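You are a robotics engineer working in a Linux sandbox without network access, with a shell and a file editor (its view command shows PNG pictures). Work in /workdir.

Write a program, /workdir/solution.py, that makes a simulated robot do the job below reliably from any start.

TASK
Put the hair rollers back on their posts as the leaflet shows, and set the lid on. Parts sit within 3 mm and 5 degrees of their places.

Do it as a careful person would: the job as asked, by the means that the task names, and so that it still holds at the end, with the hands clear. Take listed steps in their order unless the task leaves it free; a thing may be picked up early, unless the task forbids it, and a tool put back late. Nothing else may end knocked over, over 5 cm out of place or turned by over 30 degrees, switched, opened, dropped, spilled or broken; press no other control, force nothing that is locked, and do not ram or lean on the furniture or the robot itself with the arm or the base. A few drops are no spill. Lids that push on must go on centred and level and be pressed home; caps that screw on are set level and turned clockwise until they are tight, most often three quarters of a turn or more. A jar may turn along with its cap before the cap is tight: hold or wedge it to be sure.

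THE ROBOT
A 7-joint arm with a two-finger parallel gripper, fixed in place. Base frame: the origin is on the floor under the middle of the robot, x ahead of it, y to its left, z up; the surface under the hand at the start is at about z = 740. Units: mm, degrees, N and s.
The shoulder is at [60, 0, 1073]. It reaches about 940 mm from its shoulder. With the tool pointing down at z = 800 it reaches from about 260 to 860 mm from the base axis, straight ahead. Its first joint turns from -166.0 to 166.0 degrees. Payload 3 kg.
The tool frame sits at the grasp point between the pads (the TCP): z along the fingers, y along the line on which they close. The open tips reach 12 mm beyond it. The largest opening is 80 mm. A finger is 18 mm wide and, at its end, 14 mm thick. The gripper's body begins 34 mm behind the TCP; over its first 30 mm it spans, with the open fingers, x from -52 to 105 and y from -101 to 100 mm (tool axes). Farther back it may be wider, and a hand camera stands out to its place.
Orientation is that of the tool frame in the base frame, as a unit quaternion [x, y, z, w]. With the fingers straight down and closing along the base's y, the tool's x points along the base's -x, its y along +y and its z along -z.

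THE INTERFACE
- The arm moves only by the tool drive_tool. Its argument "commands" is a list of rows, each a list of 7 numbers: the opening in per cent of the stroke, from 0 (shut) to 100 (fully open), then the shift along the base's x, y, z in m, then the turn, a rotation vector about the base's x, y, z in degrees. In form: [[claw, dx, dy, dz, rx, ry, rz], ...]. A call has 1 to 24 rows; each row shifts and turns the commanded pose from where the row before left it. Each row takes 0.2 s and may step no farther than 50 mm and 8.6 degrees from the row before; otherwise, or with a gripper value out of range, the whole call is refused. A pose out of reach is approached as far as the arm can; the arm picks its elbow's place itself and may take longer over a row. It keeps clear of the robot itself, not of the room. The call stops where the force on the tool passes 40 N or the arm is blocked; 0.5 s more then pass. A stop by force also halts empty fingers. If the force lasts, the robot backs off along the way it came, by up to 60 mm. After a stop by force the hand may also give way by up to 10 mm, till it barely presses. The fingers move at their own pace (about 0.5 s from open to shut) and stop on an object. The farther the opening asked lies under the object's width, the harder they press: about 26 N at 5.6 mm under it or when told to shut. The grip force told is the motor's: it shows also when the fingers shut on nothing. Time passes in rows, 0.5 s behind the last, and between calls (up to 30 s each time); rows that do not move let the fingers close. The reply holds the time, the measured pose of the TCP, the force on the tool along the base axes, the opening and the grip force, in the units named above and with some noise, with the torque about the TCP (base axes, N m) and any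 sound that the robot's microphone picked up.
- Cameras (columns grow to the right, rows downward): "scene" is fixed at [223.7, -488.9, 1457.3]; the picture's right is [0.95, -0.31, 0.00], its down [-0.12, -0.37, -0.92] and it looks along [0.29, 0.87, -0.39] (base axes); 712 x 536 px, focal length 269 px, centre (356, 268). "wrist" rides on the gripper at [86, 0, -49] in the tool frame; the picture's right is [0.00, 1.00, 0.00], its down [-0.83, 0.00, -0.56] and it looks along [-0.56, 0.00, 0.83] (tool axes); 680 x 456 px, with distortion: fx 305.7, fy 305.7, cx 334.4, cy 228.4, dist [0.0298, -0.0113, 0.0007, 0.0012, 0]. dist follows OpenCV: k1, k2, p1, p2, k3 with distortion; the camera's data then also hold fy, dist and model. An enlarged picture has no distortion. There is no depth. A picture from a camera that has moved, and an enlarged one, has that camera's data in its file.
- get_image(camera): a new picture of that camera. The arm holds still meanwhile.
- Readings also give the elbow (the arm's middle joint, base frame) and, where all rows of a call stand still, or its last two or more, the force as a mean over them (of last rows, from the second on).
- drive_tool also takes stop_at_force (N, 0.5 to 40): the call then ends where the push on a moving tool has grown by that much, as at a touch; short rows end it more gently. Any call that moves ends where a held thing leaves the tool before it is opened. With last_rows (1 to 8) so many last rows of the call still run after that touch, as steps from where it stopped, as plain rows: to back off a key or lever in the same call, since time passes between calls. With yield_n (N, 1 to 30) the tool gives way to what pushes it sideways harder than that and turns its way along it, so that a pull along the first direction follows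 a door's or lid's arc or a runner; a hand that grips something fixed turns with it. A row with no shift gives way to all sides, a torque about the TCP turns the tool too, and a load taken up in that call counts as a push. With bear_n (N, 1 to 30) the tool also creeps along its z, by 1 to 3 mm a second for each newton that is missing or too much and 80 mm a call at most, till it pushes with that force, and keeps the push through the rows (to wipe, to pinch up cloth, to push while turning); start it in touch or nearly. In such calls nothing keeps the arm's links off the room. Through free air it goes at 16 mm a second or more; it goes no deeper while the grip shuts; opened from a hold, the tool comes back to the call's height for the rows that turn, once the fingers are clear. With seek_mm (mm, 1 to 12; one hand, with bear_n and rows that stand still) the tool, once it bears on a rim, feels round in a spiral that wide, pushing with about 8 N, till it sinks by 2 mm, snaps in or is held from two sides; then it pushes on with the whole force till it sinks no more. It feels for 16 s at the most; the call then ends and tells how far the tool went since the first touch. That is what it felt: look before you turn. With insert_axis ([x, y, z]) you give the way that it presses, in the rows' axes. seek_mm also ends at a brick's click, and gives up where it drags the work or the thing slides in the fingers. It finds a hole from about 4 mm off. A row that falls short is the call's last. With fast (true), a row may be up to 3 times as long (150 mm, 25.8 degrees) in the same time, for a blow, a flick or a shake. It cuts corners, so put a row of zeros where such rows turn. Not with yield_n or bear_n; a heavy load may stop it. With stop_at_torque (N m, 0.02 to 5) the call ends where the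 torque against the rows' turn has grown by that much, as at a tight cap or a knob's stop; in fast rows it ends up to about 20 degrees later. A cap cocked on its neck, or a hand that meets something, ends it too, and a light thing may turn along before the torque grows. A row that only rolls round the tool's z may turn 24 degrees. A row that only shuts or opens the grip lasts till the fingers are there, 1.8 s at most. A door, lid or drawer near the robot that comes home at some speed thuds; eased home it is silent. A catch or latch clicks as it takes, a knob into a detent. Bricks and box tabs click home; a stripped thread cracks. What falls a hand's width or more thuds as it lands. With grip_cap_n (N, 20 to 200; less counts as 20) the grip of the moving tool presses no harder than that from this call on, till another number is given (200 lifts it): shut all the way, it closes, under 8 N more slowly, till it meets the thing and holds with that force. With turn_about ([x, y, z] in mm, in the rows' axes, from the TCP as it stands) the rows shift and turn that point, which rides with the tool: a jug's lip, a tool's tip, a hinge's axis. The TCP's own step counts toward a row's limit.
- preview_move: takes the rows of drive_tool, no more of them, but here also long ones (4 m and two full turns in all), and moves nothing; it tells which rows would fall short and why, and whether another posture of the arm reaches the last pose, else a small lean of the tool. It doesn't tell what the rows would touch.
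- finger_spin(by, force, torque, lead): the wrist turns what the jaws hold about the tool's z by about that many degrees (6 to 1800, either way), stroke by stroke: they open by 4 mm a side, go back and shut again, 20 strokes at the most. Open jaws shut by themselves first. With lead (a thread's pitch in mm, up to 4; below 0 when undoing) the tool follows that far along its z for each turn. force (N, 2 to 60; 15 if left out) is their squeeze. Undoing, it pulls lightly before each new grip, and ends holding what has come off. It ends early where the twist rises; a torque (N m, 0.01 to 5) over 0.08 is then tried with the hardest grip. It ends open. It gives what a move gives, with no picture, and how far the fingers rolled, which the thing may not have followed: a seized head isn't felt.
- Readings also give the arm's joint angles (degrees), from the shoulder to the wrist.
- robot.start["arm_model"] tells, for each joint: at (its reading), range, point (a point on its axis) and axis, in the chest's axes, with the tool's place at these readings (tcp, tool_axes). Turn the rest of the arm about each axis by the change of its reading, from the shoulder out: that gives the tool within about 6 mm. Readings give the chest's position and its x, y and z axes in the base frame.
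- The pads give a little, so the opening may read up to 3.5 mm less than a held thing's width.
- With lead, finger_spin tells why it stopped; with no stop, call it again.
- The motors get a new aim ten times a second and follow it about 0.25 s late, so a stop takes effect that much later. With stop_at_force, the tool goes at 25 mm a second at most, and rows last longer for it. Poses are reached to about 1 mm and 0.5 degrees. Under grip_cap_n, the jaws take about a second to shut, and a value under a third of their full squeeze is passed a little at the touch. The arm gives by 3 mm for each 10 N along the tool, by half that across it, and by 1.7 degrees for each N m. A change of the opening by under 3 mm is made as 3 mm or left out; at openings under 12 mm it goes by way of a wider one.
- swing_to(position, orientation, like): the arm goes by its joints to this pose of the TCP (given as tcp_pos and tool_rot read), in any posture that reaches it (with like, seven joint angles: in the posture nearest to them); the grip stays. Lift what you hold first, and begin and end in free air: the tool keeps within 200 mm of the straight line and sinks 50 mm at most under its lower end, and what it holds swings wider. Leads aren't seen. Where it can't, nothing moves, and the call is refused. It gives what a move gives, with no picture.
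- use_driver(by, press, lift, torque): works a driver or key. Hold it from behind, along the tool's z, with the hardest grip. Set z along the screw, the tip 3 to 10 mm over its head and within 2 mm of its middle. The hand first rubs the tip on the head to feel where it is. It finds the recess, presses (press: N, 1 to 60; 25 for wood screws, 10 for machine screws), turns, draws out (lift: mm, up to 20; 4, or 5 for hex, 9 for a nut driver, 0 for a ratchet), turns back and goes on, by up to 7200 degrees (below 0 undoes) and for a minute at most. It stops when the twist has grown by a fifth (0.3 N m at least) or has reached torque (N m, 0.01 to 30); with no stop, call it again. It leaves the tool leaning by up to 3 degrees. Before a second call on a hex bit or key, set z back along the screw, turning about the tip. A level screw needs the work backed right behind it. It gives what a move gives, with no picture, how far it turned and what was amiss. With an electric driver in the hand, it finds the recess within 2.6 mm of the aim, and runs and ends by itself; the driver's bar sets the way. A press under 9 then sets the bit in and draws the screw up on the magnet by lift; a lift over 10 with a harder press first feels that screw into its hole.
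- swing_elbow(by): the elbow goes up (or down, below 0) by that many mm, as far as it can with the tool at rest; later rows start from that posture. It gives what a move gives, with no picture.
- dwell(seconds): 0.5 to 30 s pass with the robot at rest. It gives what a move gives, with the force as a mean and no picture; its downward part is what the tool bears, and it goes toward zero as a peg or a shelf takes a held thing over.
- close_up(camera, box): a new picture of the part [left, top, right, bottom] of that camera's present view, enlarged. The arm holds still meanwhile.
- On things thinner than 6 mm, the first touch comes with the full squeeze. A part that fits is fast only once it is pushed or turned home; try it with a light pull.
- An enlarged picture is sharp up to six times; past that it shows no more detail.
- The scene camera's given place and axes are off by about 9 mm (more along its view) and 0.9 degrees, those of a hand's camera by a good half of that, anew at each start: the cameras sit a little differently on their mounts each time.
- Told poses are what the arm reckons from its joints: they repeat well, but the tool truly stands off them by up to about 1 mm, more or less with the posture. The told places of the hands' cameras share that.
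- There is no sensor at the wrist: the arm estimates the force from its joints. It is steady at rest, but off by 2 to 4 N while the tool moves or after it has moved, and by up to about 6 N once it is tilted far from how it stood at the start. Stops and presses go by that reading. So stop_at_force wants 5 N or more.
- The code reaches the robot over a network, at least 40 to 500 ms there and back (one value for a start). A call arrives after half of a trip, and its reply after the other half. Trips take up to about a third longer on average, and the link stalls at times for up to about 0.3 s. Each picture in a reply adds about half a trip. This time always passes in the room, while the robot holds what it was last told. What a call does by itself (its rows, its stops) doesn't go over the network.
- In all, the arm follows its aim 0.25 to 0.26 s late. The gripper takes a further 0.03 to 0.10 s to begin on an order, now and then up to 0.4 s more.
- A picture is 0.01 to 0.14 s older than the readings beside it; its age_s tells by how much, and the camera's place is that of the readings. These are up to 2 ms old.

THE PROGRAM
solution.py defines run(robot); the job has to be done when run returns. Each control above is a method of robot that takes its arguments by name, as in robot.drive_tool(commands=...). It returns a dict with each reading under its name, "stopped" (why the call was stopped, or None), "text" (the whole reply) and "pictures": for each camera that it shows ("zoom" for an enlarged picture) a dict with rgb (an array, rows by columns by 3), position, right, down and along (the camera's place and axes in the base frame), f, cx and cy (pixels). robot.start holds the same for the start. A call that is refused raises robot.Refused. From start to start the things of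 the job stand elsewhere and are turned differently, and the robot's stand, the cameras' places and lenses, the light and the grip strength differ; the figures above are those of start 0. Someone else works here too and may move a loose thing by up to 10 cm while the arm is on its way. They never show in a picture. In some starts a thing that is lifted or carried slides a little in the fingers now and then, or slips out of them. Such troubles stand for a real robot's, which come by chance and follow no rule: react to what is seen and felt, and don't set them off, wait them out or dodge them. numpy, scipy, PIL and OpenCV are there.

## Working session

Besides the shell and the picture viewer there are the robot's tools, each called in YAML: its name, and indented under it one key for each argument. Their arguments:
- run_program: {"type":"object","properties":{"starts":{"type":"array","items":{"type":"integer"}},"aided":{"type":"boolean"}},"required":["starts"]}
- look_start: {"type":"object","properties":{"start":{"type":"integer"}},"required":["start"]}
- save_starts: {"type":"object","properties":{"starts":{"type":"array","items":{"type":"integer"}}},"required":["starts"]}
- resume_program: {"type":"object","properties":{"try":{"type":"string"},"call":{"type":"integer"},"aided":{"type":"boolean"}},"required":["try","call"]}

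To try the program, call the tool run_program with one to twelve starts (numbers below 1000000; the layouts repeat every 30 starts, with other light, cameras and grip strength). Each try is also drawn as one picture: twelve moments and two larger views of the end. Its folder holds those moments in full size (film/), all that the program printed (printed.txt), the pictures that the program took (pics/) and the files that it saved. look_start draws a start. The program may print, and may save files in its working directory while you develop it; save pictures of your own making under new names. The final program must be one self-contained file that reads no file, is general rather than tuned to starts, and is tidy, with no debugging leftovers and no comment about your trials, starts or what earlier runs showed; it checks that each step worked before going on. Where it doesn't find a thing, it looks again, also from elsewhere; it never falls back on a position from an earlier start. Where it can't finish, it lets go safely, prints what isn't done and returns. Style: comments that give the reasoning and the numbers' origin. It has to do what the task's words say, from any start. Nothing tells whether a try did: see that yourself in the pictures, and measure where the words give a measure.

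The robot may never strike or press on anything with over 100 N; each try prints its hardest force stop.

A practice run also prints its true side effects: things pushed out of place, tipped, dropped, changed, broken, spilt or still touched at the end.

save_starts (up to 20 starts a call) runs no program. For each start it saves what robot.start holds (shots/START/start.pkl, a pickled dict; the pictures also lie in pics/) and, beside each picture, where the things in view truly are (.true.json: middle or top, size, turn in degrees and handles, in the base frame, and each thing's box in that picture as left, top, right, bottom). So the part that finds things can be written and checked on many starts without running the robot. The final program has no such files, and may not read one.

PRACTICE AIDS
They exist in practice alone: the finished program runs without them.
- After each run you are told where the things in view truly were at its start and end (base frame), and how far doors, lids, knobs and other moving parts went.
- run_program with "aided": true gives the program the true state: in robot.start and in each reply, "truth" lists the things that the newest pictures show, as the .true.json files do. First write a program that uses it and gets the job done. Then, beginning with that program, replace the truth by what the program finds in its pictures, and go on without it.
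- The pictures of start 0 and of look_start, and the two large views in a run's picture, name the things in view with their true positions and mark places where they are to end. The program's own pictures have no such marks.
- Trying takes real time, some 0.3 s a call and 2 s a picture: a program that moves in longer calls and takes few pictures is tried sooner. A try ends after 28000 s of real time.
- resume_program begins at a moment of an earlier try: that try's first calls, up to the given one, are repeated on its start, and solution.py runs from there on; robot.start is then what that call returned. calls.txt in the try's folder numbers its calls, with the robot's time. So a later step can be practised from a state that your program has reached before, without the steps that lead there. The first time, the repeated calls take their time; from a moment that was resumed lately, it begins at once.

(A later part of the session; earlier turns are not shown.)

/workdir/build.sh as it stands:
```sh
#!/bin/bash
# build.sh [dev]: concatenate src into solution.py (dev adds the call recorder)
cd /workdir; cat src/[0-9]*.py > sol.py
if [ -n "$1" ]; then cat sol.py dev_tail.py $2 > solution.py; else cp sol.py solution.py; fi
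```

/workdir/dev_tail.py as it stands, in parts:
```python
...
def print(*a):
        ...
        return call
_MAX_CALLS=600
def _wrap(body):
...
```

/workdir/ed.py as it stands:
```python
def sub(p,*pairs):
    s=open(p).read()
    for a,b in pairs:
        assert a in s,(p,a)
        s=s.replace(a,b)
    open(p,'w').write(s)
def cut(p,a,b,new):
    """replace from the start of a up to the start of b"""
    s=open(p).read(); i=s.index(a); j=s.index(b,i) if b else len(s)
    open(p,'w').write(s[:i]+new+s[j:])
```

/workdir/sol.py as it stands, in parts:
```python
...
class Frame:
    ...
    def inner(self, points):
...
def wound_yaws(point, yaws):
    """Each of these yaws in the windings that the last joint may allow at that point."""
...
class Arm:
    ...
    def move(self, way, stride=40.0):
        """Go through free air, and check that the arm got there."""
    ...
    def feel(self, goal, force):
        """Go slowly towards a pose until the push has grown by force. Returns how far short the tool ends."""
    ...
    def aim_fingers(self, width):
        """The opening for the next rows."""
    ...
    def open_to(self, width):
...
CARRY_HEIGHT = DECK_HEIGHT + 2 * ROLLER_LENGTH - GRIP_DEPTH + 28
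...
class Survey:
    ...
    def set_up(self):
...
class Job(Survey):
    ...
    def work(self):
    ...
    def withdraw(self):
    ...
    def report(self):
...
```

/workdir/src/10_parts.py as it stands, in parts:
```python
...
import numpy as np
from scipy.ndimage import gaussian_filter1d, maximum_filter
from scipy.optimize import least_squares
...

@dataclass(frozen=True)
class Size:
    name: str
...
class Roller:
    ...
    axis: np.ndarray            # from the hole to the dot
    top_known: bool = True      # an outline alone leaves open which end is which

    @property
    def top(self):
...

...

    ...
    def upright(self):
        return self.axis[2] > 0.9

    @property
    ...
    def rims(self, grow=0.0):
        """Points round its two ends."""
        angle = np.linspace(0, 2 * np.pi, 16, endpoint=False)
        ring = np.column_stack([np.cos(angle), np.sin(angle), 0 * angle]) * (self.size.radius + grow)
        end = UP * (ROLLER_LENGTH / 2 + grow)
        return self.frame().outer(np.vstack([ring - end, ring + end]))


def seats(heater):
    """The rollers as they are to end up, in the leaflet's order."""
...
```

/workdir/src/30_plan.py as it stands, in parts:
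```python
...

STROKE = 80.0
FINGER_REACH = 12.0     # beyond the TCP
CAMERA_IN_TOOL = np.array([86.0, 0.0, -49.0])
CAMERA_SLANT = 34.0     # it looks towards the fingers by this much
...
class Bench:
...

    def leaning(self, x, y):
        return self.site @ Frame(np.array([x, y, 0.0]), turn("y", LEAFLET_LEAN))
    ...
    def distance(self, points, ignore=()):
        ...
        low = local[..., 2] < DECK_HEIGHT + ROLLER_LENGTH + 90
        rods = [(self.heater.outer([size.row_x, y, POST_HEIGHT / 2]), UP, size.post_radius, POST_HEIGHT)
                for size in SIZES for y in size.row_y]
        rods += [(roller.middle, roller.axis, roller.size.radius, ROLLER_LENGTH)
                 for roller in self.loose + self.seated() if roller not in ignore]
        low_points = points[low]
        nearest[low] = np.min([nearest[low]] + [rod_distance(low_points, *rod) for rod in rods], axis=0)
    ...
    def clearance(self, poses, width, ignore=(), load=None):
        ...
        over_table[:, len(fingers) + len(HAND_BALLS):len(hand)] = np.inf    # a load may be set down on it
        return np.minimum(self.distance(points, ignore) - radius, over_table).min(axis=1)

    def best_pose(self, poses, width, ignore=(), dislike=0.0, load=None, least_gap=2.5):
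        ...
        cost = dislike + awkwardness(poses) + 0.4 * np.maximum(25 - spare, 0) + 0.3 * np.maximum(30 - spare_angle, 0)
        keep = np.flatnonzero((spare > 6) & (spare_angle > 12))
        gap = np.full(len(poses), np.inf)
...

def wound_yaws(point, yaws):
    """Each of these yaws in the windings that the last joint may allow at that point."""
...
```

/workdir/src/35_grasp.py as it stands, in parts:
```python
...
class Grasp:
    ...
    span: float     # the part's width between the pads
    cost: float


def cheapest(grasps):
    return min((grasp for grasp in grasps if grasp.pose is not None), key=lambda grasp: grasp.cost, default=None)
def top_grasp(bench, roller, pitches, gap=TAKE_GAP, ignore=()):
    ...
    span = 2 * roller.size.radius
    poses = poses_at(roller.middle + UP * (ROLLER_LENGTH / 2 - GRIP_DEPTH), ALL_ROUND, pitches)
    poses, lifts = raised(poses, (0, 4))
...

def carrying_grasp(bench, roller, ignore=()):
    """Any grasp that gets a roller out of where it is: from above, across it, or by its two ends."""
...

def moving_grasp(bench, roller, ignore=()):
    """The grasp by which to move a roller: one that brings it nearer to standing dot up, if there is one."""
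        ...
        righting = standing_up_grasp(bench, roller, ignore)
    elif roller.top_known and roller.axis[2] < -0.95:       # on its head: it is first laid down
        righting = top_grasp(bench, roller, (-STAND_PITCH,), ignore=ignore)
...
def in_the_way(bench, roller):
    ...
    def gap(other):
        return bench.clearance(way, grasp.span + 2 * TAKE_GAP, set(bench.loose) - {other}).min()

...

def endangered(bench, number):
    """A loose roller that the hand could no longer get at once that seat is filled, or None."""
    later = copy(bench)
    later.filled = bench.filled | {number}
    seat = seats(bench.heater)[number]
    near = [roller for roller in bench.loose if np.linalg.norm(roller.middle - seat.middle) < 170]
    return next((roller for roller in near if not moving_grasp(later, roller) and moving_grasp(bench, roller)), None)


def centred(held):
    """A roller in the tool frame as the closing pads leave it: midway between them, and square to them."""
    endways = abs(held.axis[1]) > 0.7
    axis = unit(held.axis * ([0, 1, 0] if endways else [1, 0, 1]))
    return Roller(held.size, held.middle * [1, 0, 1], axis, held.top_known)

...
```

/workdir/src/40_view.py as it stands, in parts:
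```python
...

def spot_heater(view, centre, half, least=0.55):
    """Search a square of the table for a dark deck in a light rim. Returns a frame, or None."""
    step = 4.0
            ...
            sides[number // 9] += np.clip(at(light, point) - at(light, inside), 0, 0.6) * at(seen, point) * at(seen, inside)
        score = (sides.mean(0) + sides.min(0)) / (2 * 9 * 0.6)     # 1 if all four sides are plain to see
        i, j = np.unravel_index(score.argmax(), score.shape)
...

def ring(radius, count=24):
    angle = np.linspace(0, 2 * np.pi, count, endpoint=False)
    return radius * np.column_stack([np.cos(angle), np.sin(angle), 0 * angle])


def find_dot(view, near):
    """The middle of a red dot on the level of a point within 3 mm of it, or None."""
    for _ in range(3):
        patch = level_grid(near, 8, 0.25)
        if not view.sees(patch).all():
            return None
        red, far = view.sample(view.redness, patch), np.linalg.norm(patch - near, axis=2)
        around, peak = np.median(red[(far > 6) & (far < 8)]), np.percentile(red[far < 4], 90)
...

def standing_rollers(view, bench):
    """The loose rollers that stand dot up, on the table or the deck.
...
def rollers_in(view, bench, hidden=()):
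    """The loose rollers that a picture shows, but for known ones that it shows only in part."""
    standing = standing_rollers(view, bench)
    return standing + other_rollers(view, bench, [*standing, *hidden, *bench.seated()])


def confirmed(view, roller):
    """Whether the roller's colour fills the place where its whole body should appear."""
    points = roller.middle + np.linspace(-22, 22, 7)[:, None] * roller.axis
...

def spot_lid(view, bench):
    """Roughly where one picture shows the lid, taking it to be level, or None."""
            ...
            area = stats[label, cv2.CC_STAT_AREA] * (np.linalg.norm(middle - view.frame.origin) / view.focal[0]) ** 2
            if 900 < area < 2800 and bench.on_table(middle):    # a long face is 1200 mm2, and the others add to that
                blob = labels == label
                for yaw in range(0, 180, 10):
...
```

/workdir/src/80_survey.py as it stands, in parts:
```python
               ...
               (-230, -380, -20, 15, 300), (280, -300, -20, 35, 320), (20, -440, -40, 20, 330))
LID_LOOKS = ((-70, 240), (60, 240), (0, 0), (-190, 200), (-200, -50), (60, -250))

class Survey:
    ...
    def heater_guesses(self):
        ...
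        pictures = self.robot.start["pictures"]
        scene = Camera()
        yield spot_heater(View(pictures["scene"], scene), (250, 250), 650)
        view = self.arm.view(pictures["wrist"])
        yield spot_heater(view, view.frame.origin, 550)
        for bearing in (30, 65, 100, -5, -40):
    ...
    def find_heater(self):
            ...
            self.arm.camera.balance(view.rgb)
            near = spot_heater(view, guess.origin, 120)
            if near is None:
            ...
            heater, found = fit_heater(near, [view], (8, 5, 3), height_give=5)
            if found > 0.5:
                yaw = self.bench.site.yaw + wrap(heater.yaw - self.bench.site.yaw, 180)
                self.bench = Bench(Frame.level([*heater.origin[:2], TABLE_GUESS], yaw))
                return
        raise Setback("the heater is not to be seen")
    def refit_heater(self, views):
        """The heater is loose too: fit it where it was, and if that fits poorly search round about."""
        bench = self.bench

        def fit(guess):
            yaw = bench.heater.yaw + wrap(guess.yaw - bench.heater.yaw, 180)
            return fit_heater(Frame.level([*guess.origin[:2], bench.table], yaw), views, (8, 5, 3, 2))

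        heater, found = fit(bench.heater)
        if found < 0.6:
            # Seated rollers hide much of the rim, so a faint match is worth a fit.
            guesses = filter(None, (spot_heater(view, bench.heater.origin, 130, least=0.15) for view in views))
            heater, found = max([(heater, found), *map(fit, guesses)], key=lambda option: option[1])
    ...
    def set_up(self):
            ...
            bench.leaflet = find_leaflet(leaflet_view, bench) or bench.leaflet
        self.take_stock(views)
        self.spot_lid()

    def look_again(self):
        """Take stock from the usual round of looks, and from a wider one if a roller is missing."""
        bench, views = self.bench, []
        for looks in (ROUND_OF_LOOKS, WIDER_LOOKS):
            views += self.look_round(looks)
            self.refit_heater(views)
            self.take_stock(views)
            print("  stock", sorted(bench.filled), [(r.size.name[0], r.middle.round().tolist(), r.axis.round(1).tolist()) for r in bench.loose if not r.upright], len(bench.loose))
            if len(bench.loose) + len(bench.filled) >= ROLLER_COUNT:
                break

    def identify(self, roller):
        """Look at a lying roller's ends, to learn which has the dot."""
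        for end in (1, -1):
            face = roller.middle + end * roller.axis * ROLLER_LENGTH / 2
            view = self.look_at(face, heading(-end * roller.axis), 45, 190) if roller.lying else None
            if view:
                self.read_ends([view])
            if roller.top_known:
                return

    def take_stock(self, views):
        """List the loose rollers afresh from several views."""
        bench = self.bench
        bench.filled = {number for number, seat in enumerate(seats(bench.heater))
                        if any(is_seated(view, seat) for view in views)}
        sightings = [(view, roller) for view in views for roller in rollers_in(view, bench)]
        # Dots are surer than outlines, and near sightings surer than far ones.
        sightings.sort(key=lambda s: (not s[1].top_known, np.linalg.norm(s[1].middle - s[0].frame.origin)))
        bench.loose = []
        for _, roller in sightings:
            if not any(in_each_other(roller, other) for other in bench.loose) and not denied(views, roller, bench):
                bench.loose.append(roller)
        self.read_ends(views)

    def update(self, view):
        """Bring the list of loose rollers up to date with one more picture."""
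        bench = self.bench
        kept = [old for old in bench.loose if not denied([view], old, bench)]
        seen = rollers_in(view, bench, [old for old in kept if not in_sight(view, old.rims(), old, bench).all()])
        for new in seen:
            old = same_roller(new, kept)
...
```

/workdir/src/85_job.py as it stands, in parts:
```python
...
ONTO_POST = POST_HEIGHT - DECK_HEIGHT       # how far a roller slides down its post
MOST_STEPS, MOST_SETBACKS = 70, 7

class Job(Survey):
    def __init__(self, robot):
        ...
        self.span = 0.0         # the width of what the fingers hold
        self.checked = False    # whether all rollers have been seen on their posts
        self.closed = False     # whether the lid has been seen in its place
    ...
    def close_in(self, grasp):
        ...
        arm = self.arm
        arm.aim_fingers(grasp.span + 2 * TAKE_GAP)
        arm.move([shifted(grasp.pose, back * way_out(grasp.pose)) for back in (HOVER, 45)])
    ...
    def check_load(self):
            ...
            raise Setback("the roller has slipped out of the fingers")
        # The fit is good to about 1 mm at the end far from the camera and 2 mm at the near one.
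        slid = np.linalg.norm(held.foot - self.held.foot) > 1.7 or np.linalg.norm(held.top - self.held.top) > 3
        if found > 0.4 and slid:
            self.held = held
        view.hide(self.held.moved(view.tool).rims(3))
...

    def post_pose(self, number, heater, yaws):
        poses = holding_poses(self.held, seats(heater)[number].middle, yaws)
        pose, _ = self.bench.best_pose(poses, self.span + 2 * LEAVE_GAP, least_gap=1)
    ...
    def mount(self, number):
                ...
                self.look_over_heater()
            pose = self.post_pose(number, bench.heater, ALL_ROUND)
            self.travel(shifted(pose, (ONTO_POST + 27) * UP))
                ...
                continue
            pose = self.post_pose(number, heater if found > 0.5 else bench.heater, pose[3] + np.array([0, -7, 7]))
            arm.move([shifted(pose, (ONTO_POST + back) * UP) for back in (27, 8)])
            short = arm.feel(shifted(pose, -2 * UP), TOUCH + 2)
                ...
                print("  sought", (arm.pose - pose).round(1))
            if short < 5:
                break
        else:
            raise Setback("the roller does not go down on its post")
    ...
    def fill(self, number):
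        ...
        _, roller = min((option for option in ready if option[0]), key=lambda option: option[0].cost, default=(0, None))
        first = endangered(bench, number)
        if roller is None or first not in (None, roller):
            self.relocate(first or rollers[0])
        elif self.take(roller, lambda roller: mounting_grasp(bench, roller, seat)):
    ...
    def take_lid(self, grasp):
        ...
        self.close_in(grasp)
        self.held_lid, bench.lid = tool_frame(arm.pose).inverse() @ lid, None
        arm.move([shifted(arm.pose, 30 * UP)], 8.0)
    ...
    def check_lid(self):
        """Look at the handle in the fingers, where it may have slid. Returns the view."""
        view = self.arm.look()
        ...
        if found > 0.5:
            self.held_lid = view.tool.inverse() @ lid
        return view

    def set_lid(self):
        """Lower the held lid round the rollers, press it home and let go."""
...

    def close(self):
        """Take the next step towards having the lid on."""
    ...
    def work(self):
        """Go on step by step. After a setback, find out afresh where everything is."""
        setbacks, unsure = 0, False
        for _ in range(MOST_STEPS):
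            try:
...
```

```bash
cd /workdir; python - <<'E'
from ed import *
# ---- parts
sub('src/10_parts.py',('''    top_known: bool = True      # an outline alone leaves open which end is which
''','''    top_known: bool = True      # an outline alone leaves open which end is which
    examined: bool = False      # measured from several sides, with nothing assumed about how it rests
'''),('''        return self.axis[2] > 0.9
''','''        return self.top_known and self.axis[2] > 0.99
'''),('''def seats(heater):''','''def posts(heater):
    """Each post as a rod: (middle, axis, radius, length)."""
    return [(heater.outer([size.row_x, y, POST_HEIGHT / 2]), UP, size.post_radius, POST_HEIGHT)
            for size in SIZES for y in size.row_y]


def seats(heater):'''),
('''        angle = np.linspace(0, 2 * np.pi, 16, endpoint=False)
        ring = np.column_stack([np.cos(angle), np.sin(angle), 0 * angle]) * (self.size.radius + grow)
        end = UP * (ROLLER_LENGTH / 2 + grow)
        return self.frame().outer(np.vstack([ring - end, ring + end]))
''','''        return self.frame().outer(drum(self.size.radius + grow, ROLLER_LENGTH + 2 * grow))
'''),
('''@dataclass
class Frame:''','''def ring(radius, count=24):
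    angle = np.linspace(0, 2 * np.pi, count, endpoint=False)
    return radius * np.column_stack([np.cos(angle), np.sin(angle), 0 * angle])


def drum(radius, length, rings=2):
    """Rings of points on an upright cylinder round the origin."""
    return np.vstack([ring(radius, 16) + z * UP for z in np.linspace(-length / 2, length / 2, rings)])


@dataclass
class Frame:'''),
('from scipy.ndimage import gaussian_filter1d, maximum_filter','from scipy.ndimage import gaussian_filter, gaussian_filter1d, maximum_filter'))
cut('src/40_view.py','def ring(radius','def find_dot','')
# ---- plan
sub('src/30_plan.py',('''        rods = [(self.heater.outer([size.row_x, y, POST_HEIGHT / 2]), UP, size.post_radius, POST_HEIGHT)
                for size in SIZES for y in size.row_y]
        rods += [(roller.middle, roller.axis, roller.size.radius, ROLLER_LENGTH)
                 for roller in self.loose + self.seated() if roller not in ignore]
''','''        rods = posts(self.heater) + [(roller.middle, roller.axis, roller.size.radius, ROLLER_LENGTH)
                                     for roller in self.loose + self.seated() if roller not in ignore]
'''),('''    def leaning(self''','''    def missing(self, size):
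        return len(size.row_y) - sum(roller.size is size for roller in self.loose + self.seated())

    def leaning(self'''),
('''        return np.minimum(self.distance(points, ignore) - radius, over_table).min(axis=1)
''','''        gaps = over_table.min(axis=1)
        free = gaps > 0
        gaps[free] = np.minimum(gaps[free], (self.distance(points[free], ignore) - radius).min(axis=1))
        return gaps
'''),
('''STROKE = 80.0
FINGER_REACH = 12.0     # beyond the TCP
''','''STROKE = 80.0
FINGER_REACH, FINGER_DEPTH = 12.0, 34.0     # from the TCP to the tips, and back to the hand's body
'''))
cut('src/30_plan.py','        keep = np.flatnonzero((spare','def wound_yaws','''        order = np.argsort(cost)
        order = order[((spare > 6) & (spare_angle > 12))[order]]
        best, least = None, np.inf
        for first in range(0, len(order), 120):     # a batch at a time, for as long as one can be cheaper
            keep = order[first:first + 120]
            keep, gap = keep[cost[keep] < least], np.inf
            for back in (0, 12, 30, 60):
                if len(keep):
                    there = shifted(poses[keep], back * way_out(poses[keep]))
                    gap = np.minimum(gap, self.clearance(there, width, ignore, load))
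                    total = cost[keep] + 0.25 * np.maximum(12 - gap, 0) ** 2
                    good = (gap > least_gap) & (total < least)
                    keep, gap, total = keep[good], gap[good], total[good]
            if len(keep):
                best, least = poses[keep[total.argmin()]], total.min()
        return best, least


''')
# ---- grasps
sub('src/35_grasp.py',('''    cost: float

''','''    cost: float
    gap: float = TAKE_GAP

'''),('poses_at(roller.middle + UP * (ROLLER_LENGTH / 2 - GRIP_DEPTH), ALL_ROUND, pitches)',
'poses_at(max(roller.top, roller.foot, key=UP.dot) - GRIP_DEPTH * UP, ALL_ROUND, pitches)'))
cut('src/35_grasp.py','def carrying_grasp','def moving_grasp','''def loose_poses(roller, endways, most_skew):
    """Poses all round a roller, across it or by its ends, and how much each is disliked.

    The closing line may be askew by most_skew degrees, as the pads turn the roller square.
    """
    poses = poses_at(roller.middle, heading(roller.axis) + ALL_ROUND, np.arange(-50, 61, 10), np.arange(-32, 33, 8))
    skew = np.abs(np.degrees(np.arcsin(np.minimum(np.abs(tool_axes(poses)[..., 1] @ roller.axis), 1))) - 90 * endways)
    poses, skew = poses[skew < most_skew], skew[skew < most_skew]
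    axes, found, dislike = tool_axes(poses), [], []
    for shift, lift in lattice((0, -6, 6) if endways else (0, -12, 12, -23, 23), (0, 3.5, 7)):
        # The pads may sit off the middle of an end face, or anywhere along the flank.
        offset = shift * (axes[..., 0] if endways else roller.axis) + lift * way_out(poses)
        depth = np.einsum("nij,ni->nj", axes[..., 2:], offset)[:, 0] + np.max(
            -(roller.rims() - roller.middle) @ axes[..., 2].T, axis=0)
        fits = (depth < FINGER_DEPTH - 3) & (endways | (np.abs(offset @ roller.axis) < 27.5))
        found.append(shifted(poses, offset)[fits])
        dislike.append(0.5 * lift + (0.6 if endways else 0.1) * abs(shift) + 0.5 * skew[fits])
    return np.vstack(found), np.concatenate(dislike)


def carrying_grasp(bench, roller, ignore=()):
    """Any grasp that gets a roller out of where it is. Where room is short, the fingers open less."""
    for gap, most_skew, least_gap in ((TAKE_GAP, 12, 2.5), (LEAVE_GAP, 5, 1)):
        options = []
        for endways in (False, True):
            span = ROLLER_LENGTH if endways else 2 * roller.size.radius
            poses, dislike = loose_poses(roller, endways, most_skew)
            if len(poses):
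                pose, cost = bench.best_pose(poses, span + 2 * gap, [roller, *ignore], dislike + 6 * endways, least_gap=least_gap)
                options.append(Grasp(pose, span, cost, gap))
        if cheapest(options):
            return cheapest(options)
    return None


''')
sub('src/35_grasp.py',("roller.axis[2] < -0.95:","roller.axis[2] < -0.99:"),("grasp.span + 2 * TAKE_GAP, set(","grasp.span + 2 * grasp.gap, set("))
# ---- view
sub('src/40_view.py',('def spot_heater(view, centre, half, least=0.55):\n    """Search a square of the table for a dark deck in a light rim. Returns a frame, or None."""',
'''def spot_heater(view, centre, half, least):
    """Search a square of the table for a dark deck in a light rim. Returns a frame, or None.

    The match is 1 if all four sides are plain to see, and 0.5 at most if the posts hide one.
    """'''),("(2 * 9 * 0.6)     # 1 if all four sides are plain to see","(2 * 9 * 0.6)"),
('''def standing_rollers(''','''def evidence(views, size, bench, points):
    """For each point, how many pictures show a roller's colour there that no known one explains, less how many don't."""
    total = 0
    for view in views:
        vote = np.where(view.coloured(size), view.open, -view.open)
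        for middle, _, radius, length in posts(bench.heater):
            vote[view.shadow(middle + drum(radius + 1, length + 2)) & (vote < 0)] = 0
        for roller in bench.loose + bench.seated():
            vote[view.shadow(roller.rims(1.5)) & ((vote < 0) | (roller.size is size))] = 0
        total = total + view.sample(vote, points)
    return total


def block_grid(low, high, step):
    ticks = [np.arange(a, b, step) for a, b in zip(low, high)]
    return lattice(*ticks).reshape(*map(len, ticks), 3)


def stray_places(views, size, bench):
    """The few places where the pictures best agree that a roller is which isn't yet known."""
    grid = bench.site.outer(block_grid((TABLE_FRONT_X, NEIGHBOUR_Y - 200, 12), (BACK_WALL_X, SIDE_WALL_Y, 140), 7))
    field = gaussian_filter(evidence(views, size, bench, grid), 0.7)
    field -= 0.002 * (grid[..., 2] - bench.table)       # along a single sight line, the lowest place is the likeliest
    peaks = (field == maximum_filter(field, 9)) & (field > 0.5)
    places = grid[peaks][np.argsort(-field[peaks])]
    return places[bench.distance(places) > 5][:3]       # this rules out the rollers printed on the leaflet


def fit_anyhow(views, size, bench, near):
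    """A roller near a point, however it leans or is perched, from pictures taken from several sides; or None."""
    step, pad = 3.0, 13
    grid = block_grid((*near[:2] - 100, bench.table - 30), (*near[:2] + 100, bench.table + 190), step)
    field = np.where(grid[..., 2] > bench.table, evidence(views, size, bench, grid) / len(views), -1)
    rank = gaussian_filter(field, 2) - 0.002 * np.linalg.norm(grid - near, axis=-1)
    rank = rank[pad:-pad, pad:-pad, pad:-pad]
    middles = np.column_stack(np.unravel_index(np.argsort(-rank, axis=None)[:900], rank.shape)) + pad

    def filled(cells):
        cells = np.clip(np.round(cells).astype(int), 0, np.array(field.shape) - 1)
        return field[cells[..., 0], cells[..., 1], cells[..., 2]].mean(-1)

    hull, guesses = drum(size.radius - 3, ROLLER_LENGTH - 5, 4), []
    for rise in np.radians((0, 15, 30, 45, 60, 75, 90)):
        for axis in ring(np.cos(rise), max(round(24 * np.cos(rise)), 1)) + np.sin(rise) * UP:
            scores = filled(middles[:, None] + Roller(size, np.zeros(3), axis).frame().outer(hull) / step)
            guesses.append((scores.max(), Roller(size, grid[tuple(middles[scores.argmax()])], axis, top_known=False)))
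    fits = []
    for _, guess in sorted(guesses, key=lambda guess: -guess[0])[:6]:
        roller, found = fit_roller(guess, views, (8, 8, 8, 15, 15, 0.01), (6, 4, 3, 2, 2, 1.5))
        fits.append((found, filled((roller.frame().outer(hull) - grid[0, 0, 0]) / step), roller))
    found, share, roller = max(fits, key=lambda fit: fit[0] + fit[1])
    print("  anyhow", size.name, roller.middle.round(1), roller.axis.round(2), round(found, 2), round(share, 2))
    return roller if found > 0.3 and share > 0.25 and bench.distance(roller.middle[None])[0] > 5 else None


def standing_rollers('''),
('''    standing = standing_rollers(view, bench)
    return standing +''','''    standing = standing_rollers(view, bench)
    for known in hidden:
        if known.examined:      # the dot of one that leans or is perched would be taken for a standing roller's
            shadow = view.shadow(known.rims())
            standing = [one for one in standing if one.size is not known.size or view.sample(shadow, one.top[None])[0] < 0.5]
    return standing +'''),
('''but for known ones that it shows only in part."""''','''but for the hidden ones, which are better known already."""'''),
('''            if 900 < area < 2800 and bench.on_table(middle):    # a long face is 1200 mm2, and the others add to that
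''','''            borne = floor == 0 or np.linalg.norm((middle - bench.heater.origin)[:2]) < 200
            # A long face is 1200 mm2, and the others add to that.
            if 900 < area < 2800 and borne and all(map(bench.on_table, middle + ring(LID_HALF[1] - 15, 8))):
'''))
# ---- survey
sub('src/80_survey.py',
('''        yield spot_heater(View(pictures["scene"], scene), (250, 250), 650)''','''        yield spot_heater(View(pictures["scene"], scene), (250, 250), 650, least=0.25)'''),
('yield spot_heater(view, view.frame.origin, 550)','yield spot_heater(view, view.frame.origin, 550, least=0.42)'),
('near = spot_heater(view, guess.origin, 120)','near = spot_heater(view, guess.origin, 120, least=0.3)'),
('''        scene = Camera()
''',''),('View(pictures["scene"], scene)','View(pictures["scene"], Camera())'),
('''LID_LOOKS = ((-70, 240), (60, 240), (0, 0), (-190, 200), (-200, -50), (60, -250))''',
'''# Looks for the lid as (x, y, yaw), and at one thing from several sides as (yaw, slant).
LID_LOOKS = ((-70, 240, 0), (60, 240, 40), (0, 0, 0), (-190, 200, 70), (-200, -50, 0), (60, -250, 0), (0, 260, 90))
CLOSE_LOOKS = ((0, 10), (-55, 38), (55, 38), (0, 45), (120, 25))'''),
('''        self.take_stock(views)
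        self.spot_lid()
''','''        self.take_stock(views)
        bench.lid = next(self.lid_sightings(), None)
'''),
('''        seen = rollers_in(view, bench, [old for old in kept if not in_sight(view, old.rims(), old, bench).all()])
''','''        hidden = [old for old in kept if old.examined or not in_sight(view, old.rims(), old, bench).all()]
        seen = rollers_in(view, bench, hidden)
'''))
cut('src/80_survey.py','    def look_again','    def take_stock','''    def look_again(self):
        """Take stock from the usual round of looks, and from a wider one if a roller is missing."""
        bench, views = self.bench, []
        before = bench.loose
        for looks in (ROUND_OF_LOOKS, WIDER_LOOKS):
            views += self.look_round(looks)
            self.refit_heater(views)
            self.take_stock(views)
            # Only what stands where it stood is taken on trust: a roller that fell may lean or be perched.
            doubtful = [roller for roller in bench.loose if not (roller.upright and same_roller(roller, before))]
            bench.loose = [roller for roller in bench.loose if roller not in doubtful]
            for roller in doubtful:
                self.examine(roller.size, roller.middle)
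            for size in filter(bench.missing, SIZES):
                for place in stray_places(views, size, bench):
                    if bench.missing(size) > 0:
                        print("  stray", size.name, place.round())
                        self.examine(size, place)
            print("  stock", sorted(bench.filled), [(r.size.name[0], r.middle.round().tolist(), r.axis.round(1).tolist(), r.top_known) for r in bench.loose if r.examined], len(bench.loose))
            if all(bench.missing(size) <= 0 for size in SIZES):
                break

    def close_looks(self, target):
        """Ever longer lists of views of a point from several sides, three at least."""
        views = []
        for yaw, slant in CLOSE_LOOKS:
            view = self.look_at(target, heading(target - SHOULDER) + yaw, slant, 200)
            if view:
                views.append(view)
                if len(views) >= 3:
                    yield views

    def examine(self, size, near):
        """Add the roller of that size near a point to the loose ones, with its pose and which end has the dot."""
        for views in self.close_looks(near):
            roller = fit_anyhow(views, size, self.bench, near)
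            if roller:
                break
        else:
            return
        roller.examined = True
        self.bench.loose.append(roller)
        self.read_ends(views)
        for out in sorted((roller.axis, -roller.axis), key=UP.dot, reverse=True):
            if not roller.top_known and out[2] > -0.25:
                face = roller.middle + out * ROLLER_LENGTH / 2
                view = self.look_at(face, heading(-out), np.clip(angle_between(out, UP), 10, 45), 190)
                self.read_ends([view] if view else [])

''')
cut('src/80_survey.py','    def spot_lid',None,'''    def lid_sightings(self):
        """Look for the lid, first where it was last, and yield each place where it seems to be."""
        bench = self.bench
        looks = [(bench.site.outer([x, y, 0]), yaw) for x, y, yaw in LID_LOOKS]
        if bench.lid:
            looks = [(bench.lid.origin, 0), (bench.lid.origin, 60)] + looks
        for place, yaw in looks:
            view = self.look_at(place + HANDLE_LEVEL * UP, bench.site.yaw + yaw, 25, 290)
            lid = view and spot_lid(view, bench)
            if lid:
                yield lid

    def measure_lid(self):
        bench, last = self.bench, self.bench.lid
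        for sighting in self.lid_sightings():
            bench.lid = sighting
            for views in self.close_looks(sighting.outer(HANDLE_LEVEL * UP)):
                lid = measure_lid(views, bench)
                if lid:
                    bench.lid = lid
                    return
            bench.lid = last
        raise Setback("the lid is not to be seen")


''')
# ---- job
sub('src/85_job.py',('arm.aim_fingers(grasp.span + 2 * TAKE_GAP)','arm.aim_fingers(grasp.span + 2 * grasp.gap)'),
('MOST_STEPS, MOST_SETBACKS = 70, 7','MOST_STEPS, MOST_SETBACKS = 90, 10'),
('''        self.checked = False ''','''        self.lid_stand = None   # where the lid last stood on the table
        self.checked = False '''),
('''        # The fit is good to about 1 mm at the end far from the camera and 2 mm at the near one.
        slid = np.linalg.norm(held.foot - self.held.foot) > 1.7 or np.linalg.norm(held.top - self.held.top) > 3
        if found > 0.4 and slid:
''','''        # The fit is good to 2 mm or so, and the measure from before the grip is better than that.
        if found > 0.55 and np.linalg.norm([held.foot - self.held.foot, held.top - self.held.top], axis=1).max() > 2.4:
'''),
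('''        bench = self.bench
        if not roller.top_known:
            self.identify(roller)
        if not moving_grasp(bench, roller):
            roller = in_the_way(bench, roller)
            if roller is None:
                raise Setback("the hand can't get at a roller")
        if self.take(roller, lambda roller: moving_grasp(bench, roller)):
            self.put_down()
''','''        """Take the next step towards having a roller stand dot up on a free patch of the table."""
        bench = self.bench
        if not (roller.upright or roller.examined):
            bench.loose.remove(roller)
            self.examine(roller.size, roller.middle)
            return
        if not moving_grasp(bench, roller):
            roller = in_the_way(bench, roller)
            if roller is None:
                raise Setback("the hand can't get at a roller")
        if self.take(roller, lambda roller: moving_grasp(bench, roller)):
            self.put_down()
'''),
('''            pose = self.post_pose(number, heater if found > 0.5 else bench.heater, pose[3] + np.array([0, -7, 7]))
''','''            if found > 0.5:
                bench.heater = heater
            pose = self.post_pose(number, pose[3] + np.array([0, -7, 7]))
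'''),('self.post_pose(number, bench.heater, ALL_ROUND)','self.post_pose(number, ALL_ROUND)'),
('def post_pose(self, number, heater, yaws):\n        poses = holding_poses(self.held, seats(heater)[number]','def post_pose(self, number, yaws):\n        poses = holding_poses(self.held, seats(self.bench.heater)[number]'),
('''            if short < 5:
                break
''','''            if short < ONTO_POST / 2:       # the fit is loose: one that binds in the fingers' tilt slides home when freed
                break
'''),
('''        first = endangered(bench, number)
        if roller is None or first not in (None, roller):
''','''        # One that has fallen on or against the heater is in the way of all that follows.
        fallen = [one for one in bench.loose if any(map(bench.over_heater, one.rims()))]
        first = fallen[0] if fallen else endangered(bench, number)
        if roller is None or first not in (None, roller):
'''),
('''        self.held_lid, bench.lid = tool''','''        if lid.origin[2] < bench.table + 5:
            self.lid_stand = lid
        self.held_lid, bench.lid = tool'''),
('''where it may have slid. Returns the view."""''','''where it may have slid."""'''),
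('''            self.held_lid = view.tool.inverse() @ lid
        return view
''','''            self.held_lid = view.tool.inverse() @ lid
'''),
('''        setbacks, unsure = 0, False
''','''        setbacks, unsure = 0, any(map(self.bench.missing, SIZES))
'''))
cut('src/85_job.py','    def set_lid','    def close(','''    def lower_lid(self, place):
        """Carry the held lid to a place and lower it until it bears. Returns whether it got all the way down."""
        bench, arm = self.bench, self.arm

        def pose_there():
            pose = lid_pose(bench, self.held_lid, place)
            if pose is None:
                raise Setback("the hand has no room to put the lid down")
            return pose

        self.travel(shifted(pose_there(), (bench.table + LID_CARRY_HEIGHT - HANDLE_GRIP - place.origin[2]) * UP))
        # The last look is taken just before the lid's edge gets to the deck.
        for height in (DECK_HEIGHT - RIM_HEIGHT + 8, -3):
            self.check_lid()
            pose = pose_there()
            arm.move([np.r_[pose[:2], arm.pose[2], pose[3:]]])
            over = arm.feel(shifted(pose, height * UP), TOUCH + 4) + height
            print("  set", pose.round(1), round(over, 1), (arm.pose - pose).round(1), arm.force)
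            if over > max(height, 0) + 3.5:     # resting on the deck's edge it would be 6.5 mm high
                return False
        return True

    def set_lid(self):
        """Press the held lid home. If it won't go, put it back on the table, to look at the heater afresh."""
        home = self.lower_lid(lid_seat(self.bench.heater))
        if not home and self.lid_stand:
            self.lower_lid(self.lid_stand)
            self.checked = False
        self.bench.lid = tool_frame(self.arm.pose) @ self.held_lid
        self.let_go(TAKE_GAP)
        if not home:
            raise Setback("the lid does not go down on the heater")

''')
E
./build.sh dev; python - <<'E'
import sys; sys.path.insert(0,'/workdir')
from t_rep import *
import time
Job.lid_sightings=lambda s:iter(())
j,r=job_after_setup('019_start30'); b=j.bench
for ro in b.loose:
    t=time.time(); g=carrying_grasp(b,ro); print(ro.size.name,ro.middle.round(),g and (g.pose.round(),round(g.cost),g.span,g.gap),round(time.time()-t,1))
E
```

```text
  refit [-1.9  5.3 -0. ] -0.1 0.91
posts [np.float32(8.7), np.float32(3.8)] [635.  330.3 740.1] [ 8.95 -2.87  3.84  0.13 -0.44 -0.06] 0.09713164668951234
small [664. 161. 771.] (array([664., 161., 771.,  83.,   0.,   0.]), 1, 25.0, 6.0) 0.1
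medium [697.  -2. 771.] (array([697.,  -2., 783., -75., -10.,   0.]), 3, 30.6, 6.0) 0.1
large [783. 252. 771.] (array([783., 252., 783.,  38.,   0.,   0.]), 1, 36.6, 6.0) 0.1
small [674. 110. 771.] (array([674., 110., 771., -60.,   0.,   0.]), 1, 25.0, 6.0) 0.1
medium [785. 188. 771.] (array([785., 188., 783.,  37.,   0.,   0.]), 2, 30.6, 6.0) 0.1
medium [527. 161. 771.] (array([527., 161., 783.,  23.,   0.,   0.]), 1, 30.6, 6.0) 0.2
small [559.  87. 771.] (array([559.,  87., 771.,  -7.,   0.,   0.]), 0, 25.0, 6.0) 0.2
large [431. 187. 771.] (array([431., 187., 771., -52.,   0.,   0.]), 1, 36.6, 6.0) 0.2
large [421. 106. 771.] (array([421., 106., 783.,  15.,   0.,   0.]), 1, 36.6, 6.0) 0.2
small [510.  76. 771.] (array([510.,  76., 783.,   7.,   0.,   0.]), 1, 25.0, 6.0) 0.2
large [919. 133. 771.] (array([919., 133., 798.,  45., -40.,   0.]), 13, 36.6, 6.0) 0.1
small [732.  81. 753.] (array([725.,  59., 756.,  79.,   0.,   0.]), 13, 25.0, 6.0) 0.3
medium [846.  87. 755.] (array([823.,  91., 759., -11.,   0.,   8.]), 7, 30.6, 6.0) 0.1
```

```bash
cd /workdir; python - <<'E'
from ed import *
sub('src/35_grasp.py',('depth < FINGER_DEPTH - 3','depth < FINGER_DEPTH - 4.5'),
('''        depth = np.einsum("nij,ni->nj", axes[..., 2:], offset)[:, 0] + np.max(
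            -(roller.rims() - roller.middle) @ axes[..., 2].T, axis=0)
''','''        depth = np.sum(offset * axes[..., 2], 1) + np.max((roller.middle - roller.rims()) @ axes[..., 2].T, axis=0)
'''))
cut('src/35_grasp.py','def endangered','def centred','''def endangered(bench, number):
    """A loose roller that the hand could hardly get at any more once that seat is filled, or None."""
    later = copy(bench)
    later.filled = bench.filled | {number}
    seat = seats(bench.heater)[number]
    for roller in bench.loose:
        if np.linalg.norm(roller.middle - seat.middle) < 170:
            now, then = carrying_grasp(bench, roller), carrying_grasp(later, roller)
            if now and (then is None or then.cost > now.cost + 15):
                return roller
    return None


''')
sub('src/35_grasp.py',('dislike + 6 * endways, least_gap=least_gap)\n','dislike, least_gap=least_gap)\n'),
('Grasp(pose, span, cost, gap))','Grasp(pose, span, cost + 6 * endways + 5 * (TAKE_GAP - gap), gap))'))
sub('dev_tail.py',('_MAX_CALLS=600','_MAX_CALLS=1000'))
E
cat > dev_drop.py <<'E'
class _DropJob(Job):
    """practice probe: lets go of a roller over the heater now and then, to exercise the recovery"""
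    def mount(self, number):
        if not hasattr(self,'todo'):
            self.rng=np.random.default_rng(int(abs(self.robot.start['pictures']['scene']['position'][0])*1000))
            self.todo={int(self.rng.integers(0,4)),int(self.rng.integers(4,8)),int(self.rng.integers(8,13))}
        if number in self.todo:
            self.todo.discard(number); b=self.bench
            p=b.heater.outer([self.rng.uniform(-110,90),self.rng.uniform(-140,130),CARRY_HEIGHT])
            self.travel(np.r_[p,wound_yaws(p,[b.site.yaw+30])[0],0,0]); self.arm.open_to(80); self.held=None
            raise Setback(f'PROBE drop {number} at {b.heater.inner(p).round()}')
        super().mount(number)
    def check_seats(self):
        super().check_seats(); self.closed=True
def _probe(robot):
    np.set_printoptions(suppress=True)
    job=_DropJob(robot); job.set_up(); job.work(); job.withdraw(); job.report()
run=_wrap(_probe)
E
./build.sh dev dev_drop.py; python t_plan.py 0 8 15 29 11 2>&1 | cut -c1-250
```

```text
0 3:NOSTAND [ 284. -197.   31.] 7:L NONE [ 210. -243.   15.] 12:L [0,0,x,c2] lid p0 c1 27s
8 3:NOSTAND [ 245. -213.   31.] 7:L NONE [ 249. -290.   15.] 12:L [0,0,x,c2] drag (array([232.,  20.,   0.]), array([-180.,  -15.,    0.])) [  9. 258.   0.] 26s
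15 6:p20c30 7:L [-30,0,x,c8] 12:L [0,0,x,c2] drag (array([225.,  20.,   0.]), array([-140.,  -30.,    0.])) [-62. 261.   0.] 27s
29 3:NOSTAND [ 201. -268.   31.] 7:L [50,0,end,c20] 12:L [0,0,x,c3] lid p32 c8 26s
11 3:NOSTAND [ 236. -208.   31.] 7:L [-10,0,end,c16] 12:L su21 [0,0,x,c2] drag (array([180.,  10.,   0.]), array([-120.,  -15.,    0.])) [  4. 259.   0.] 30s
```

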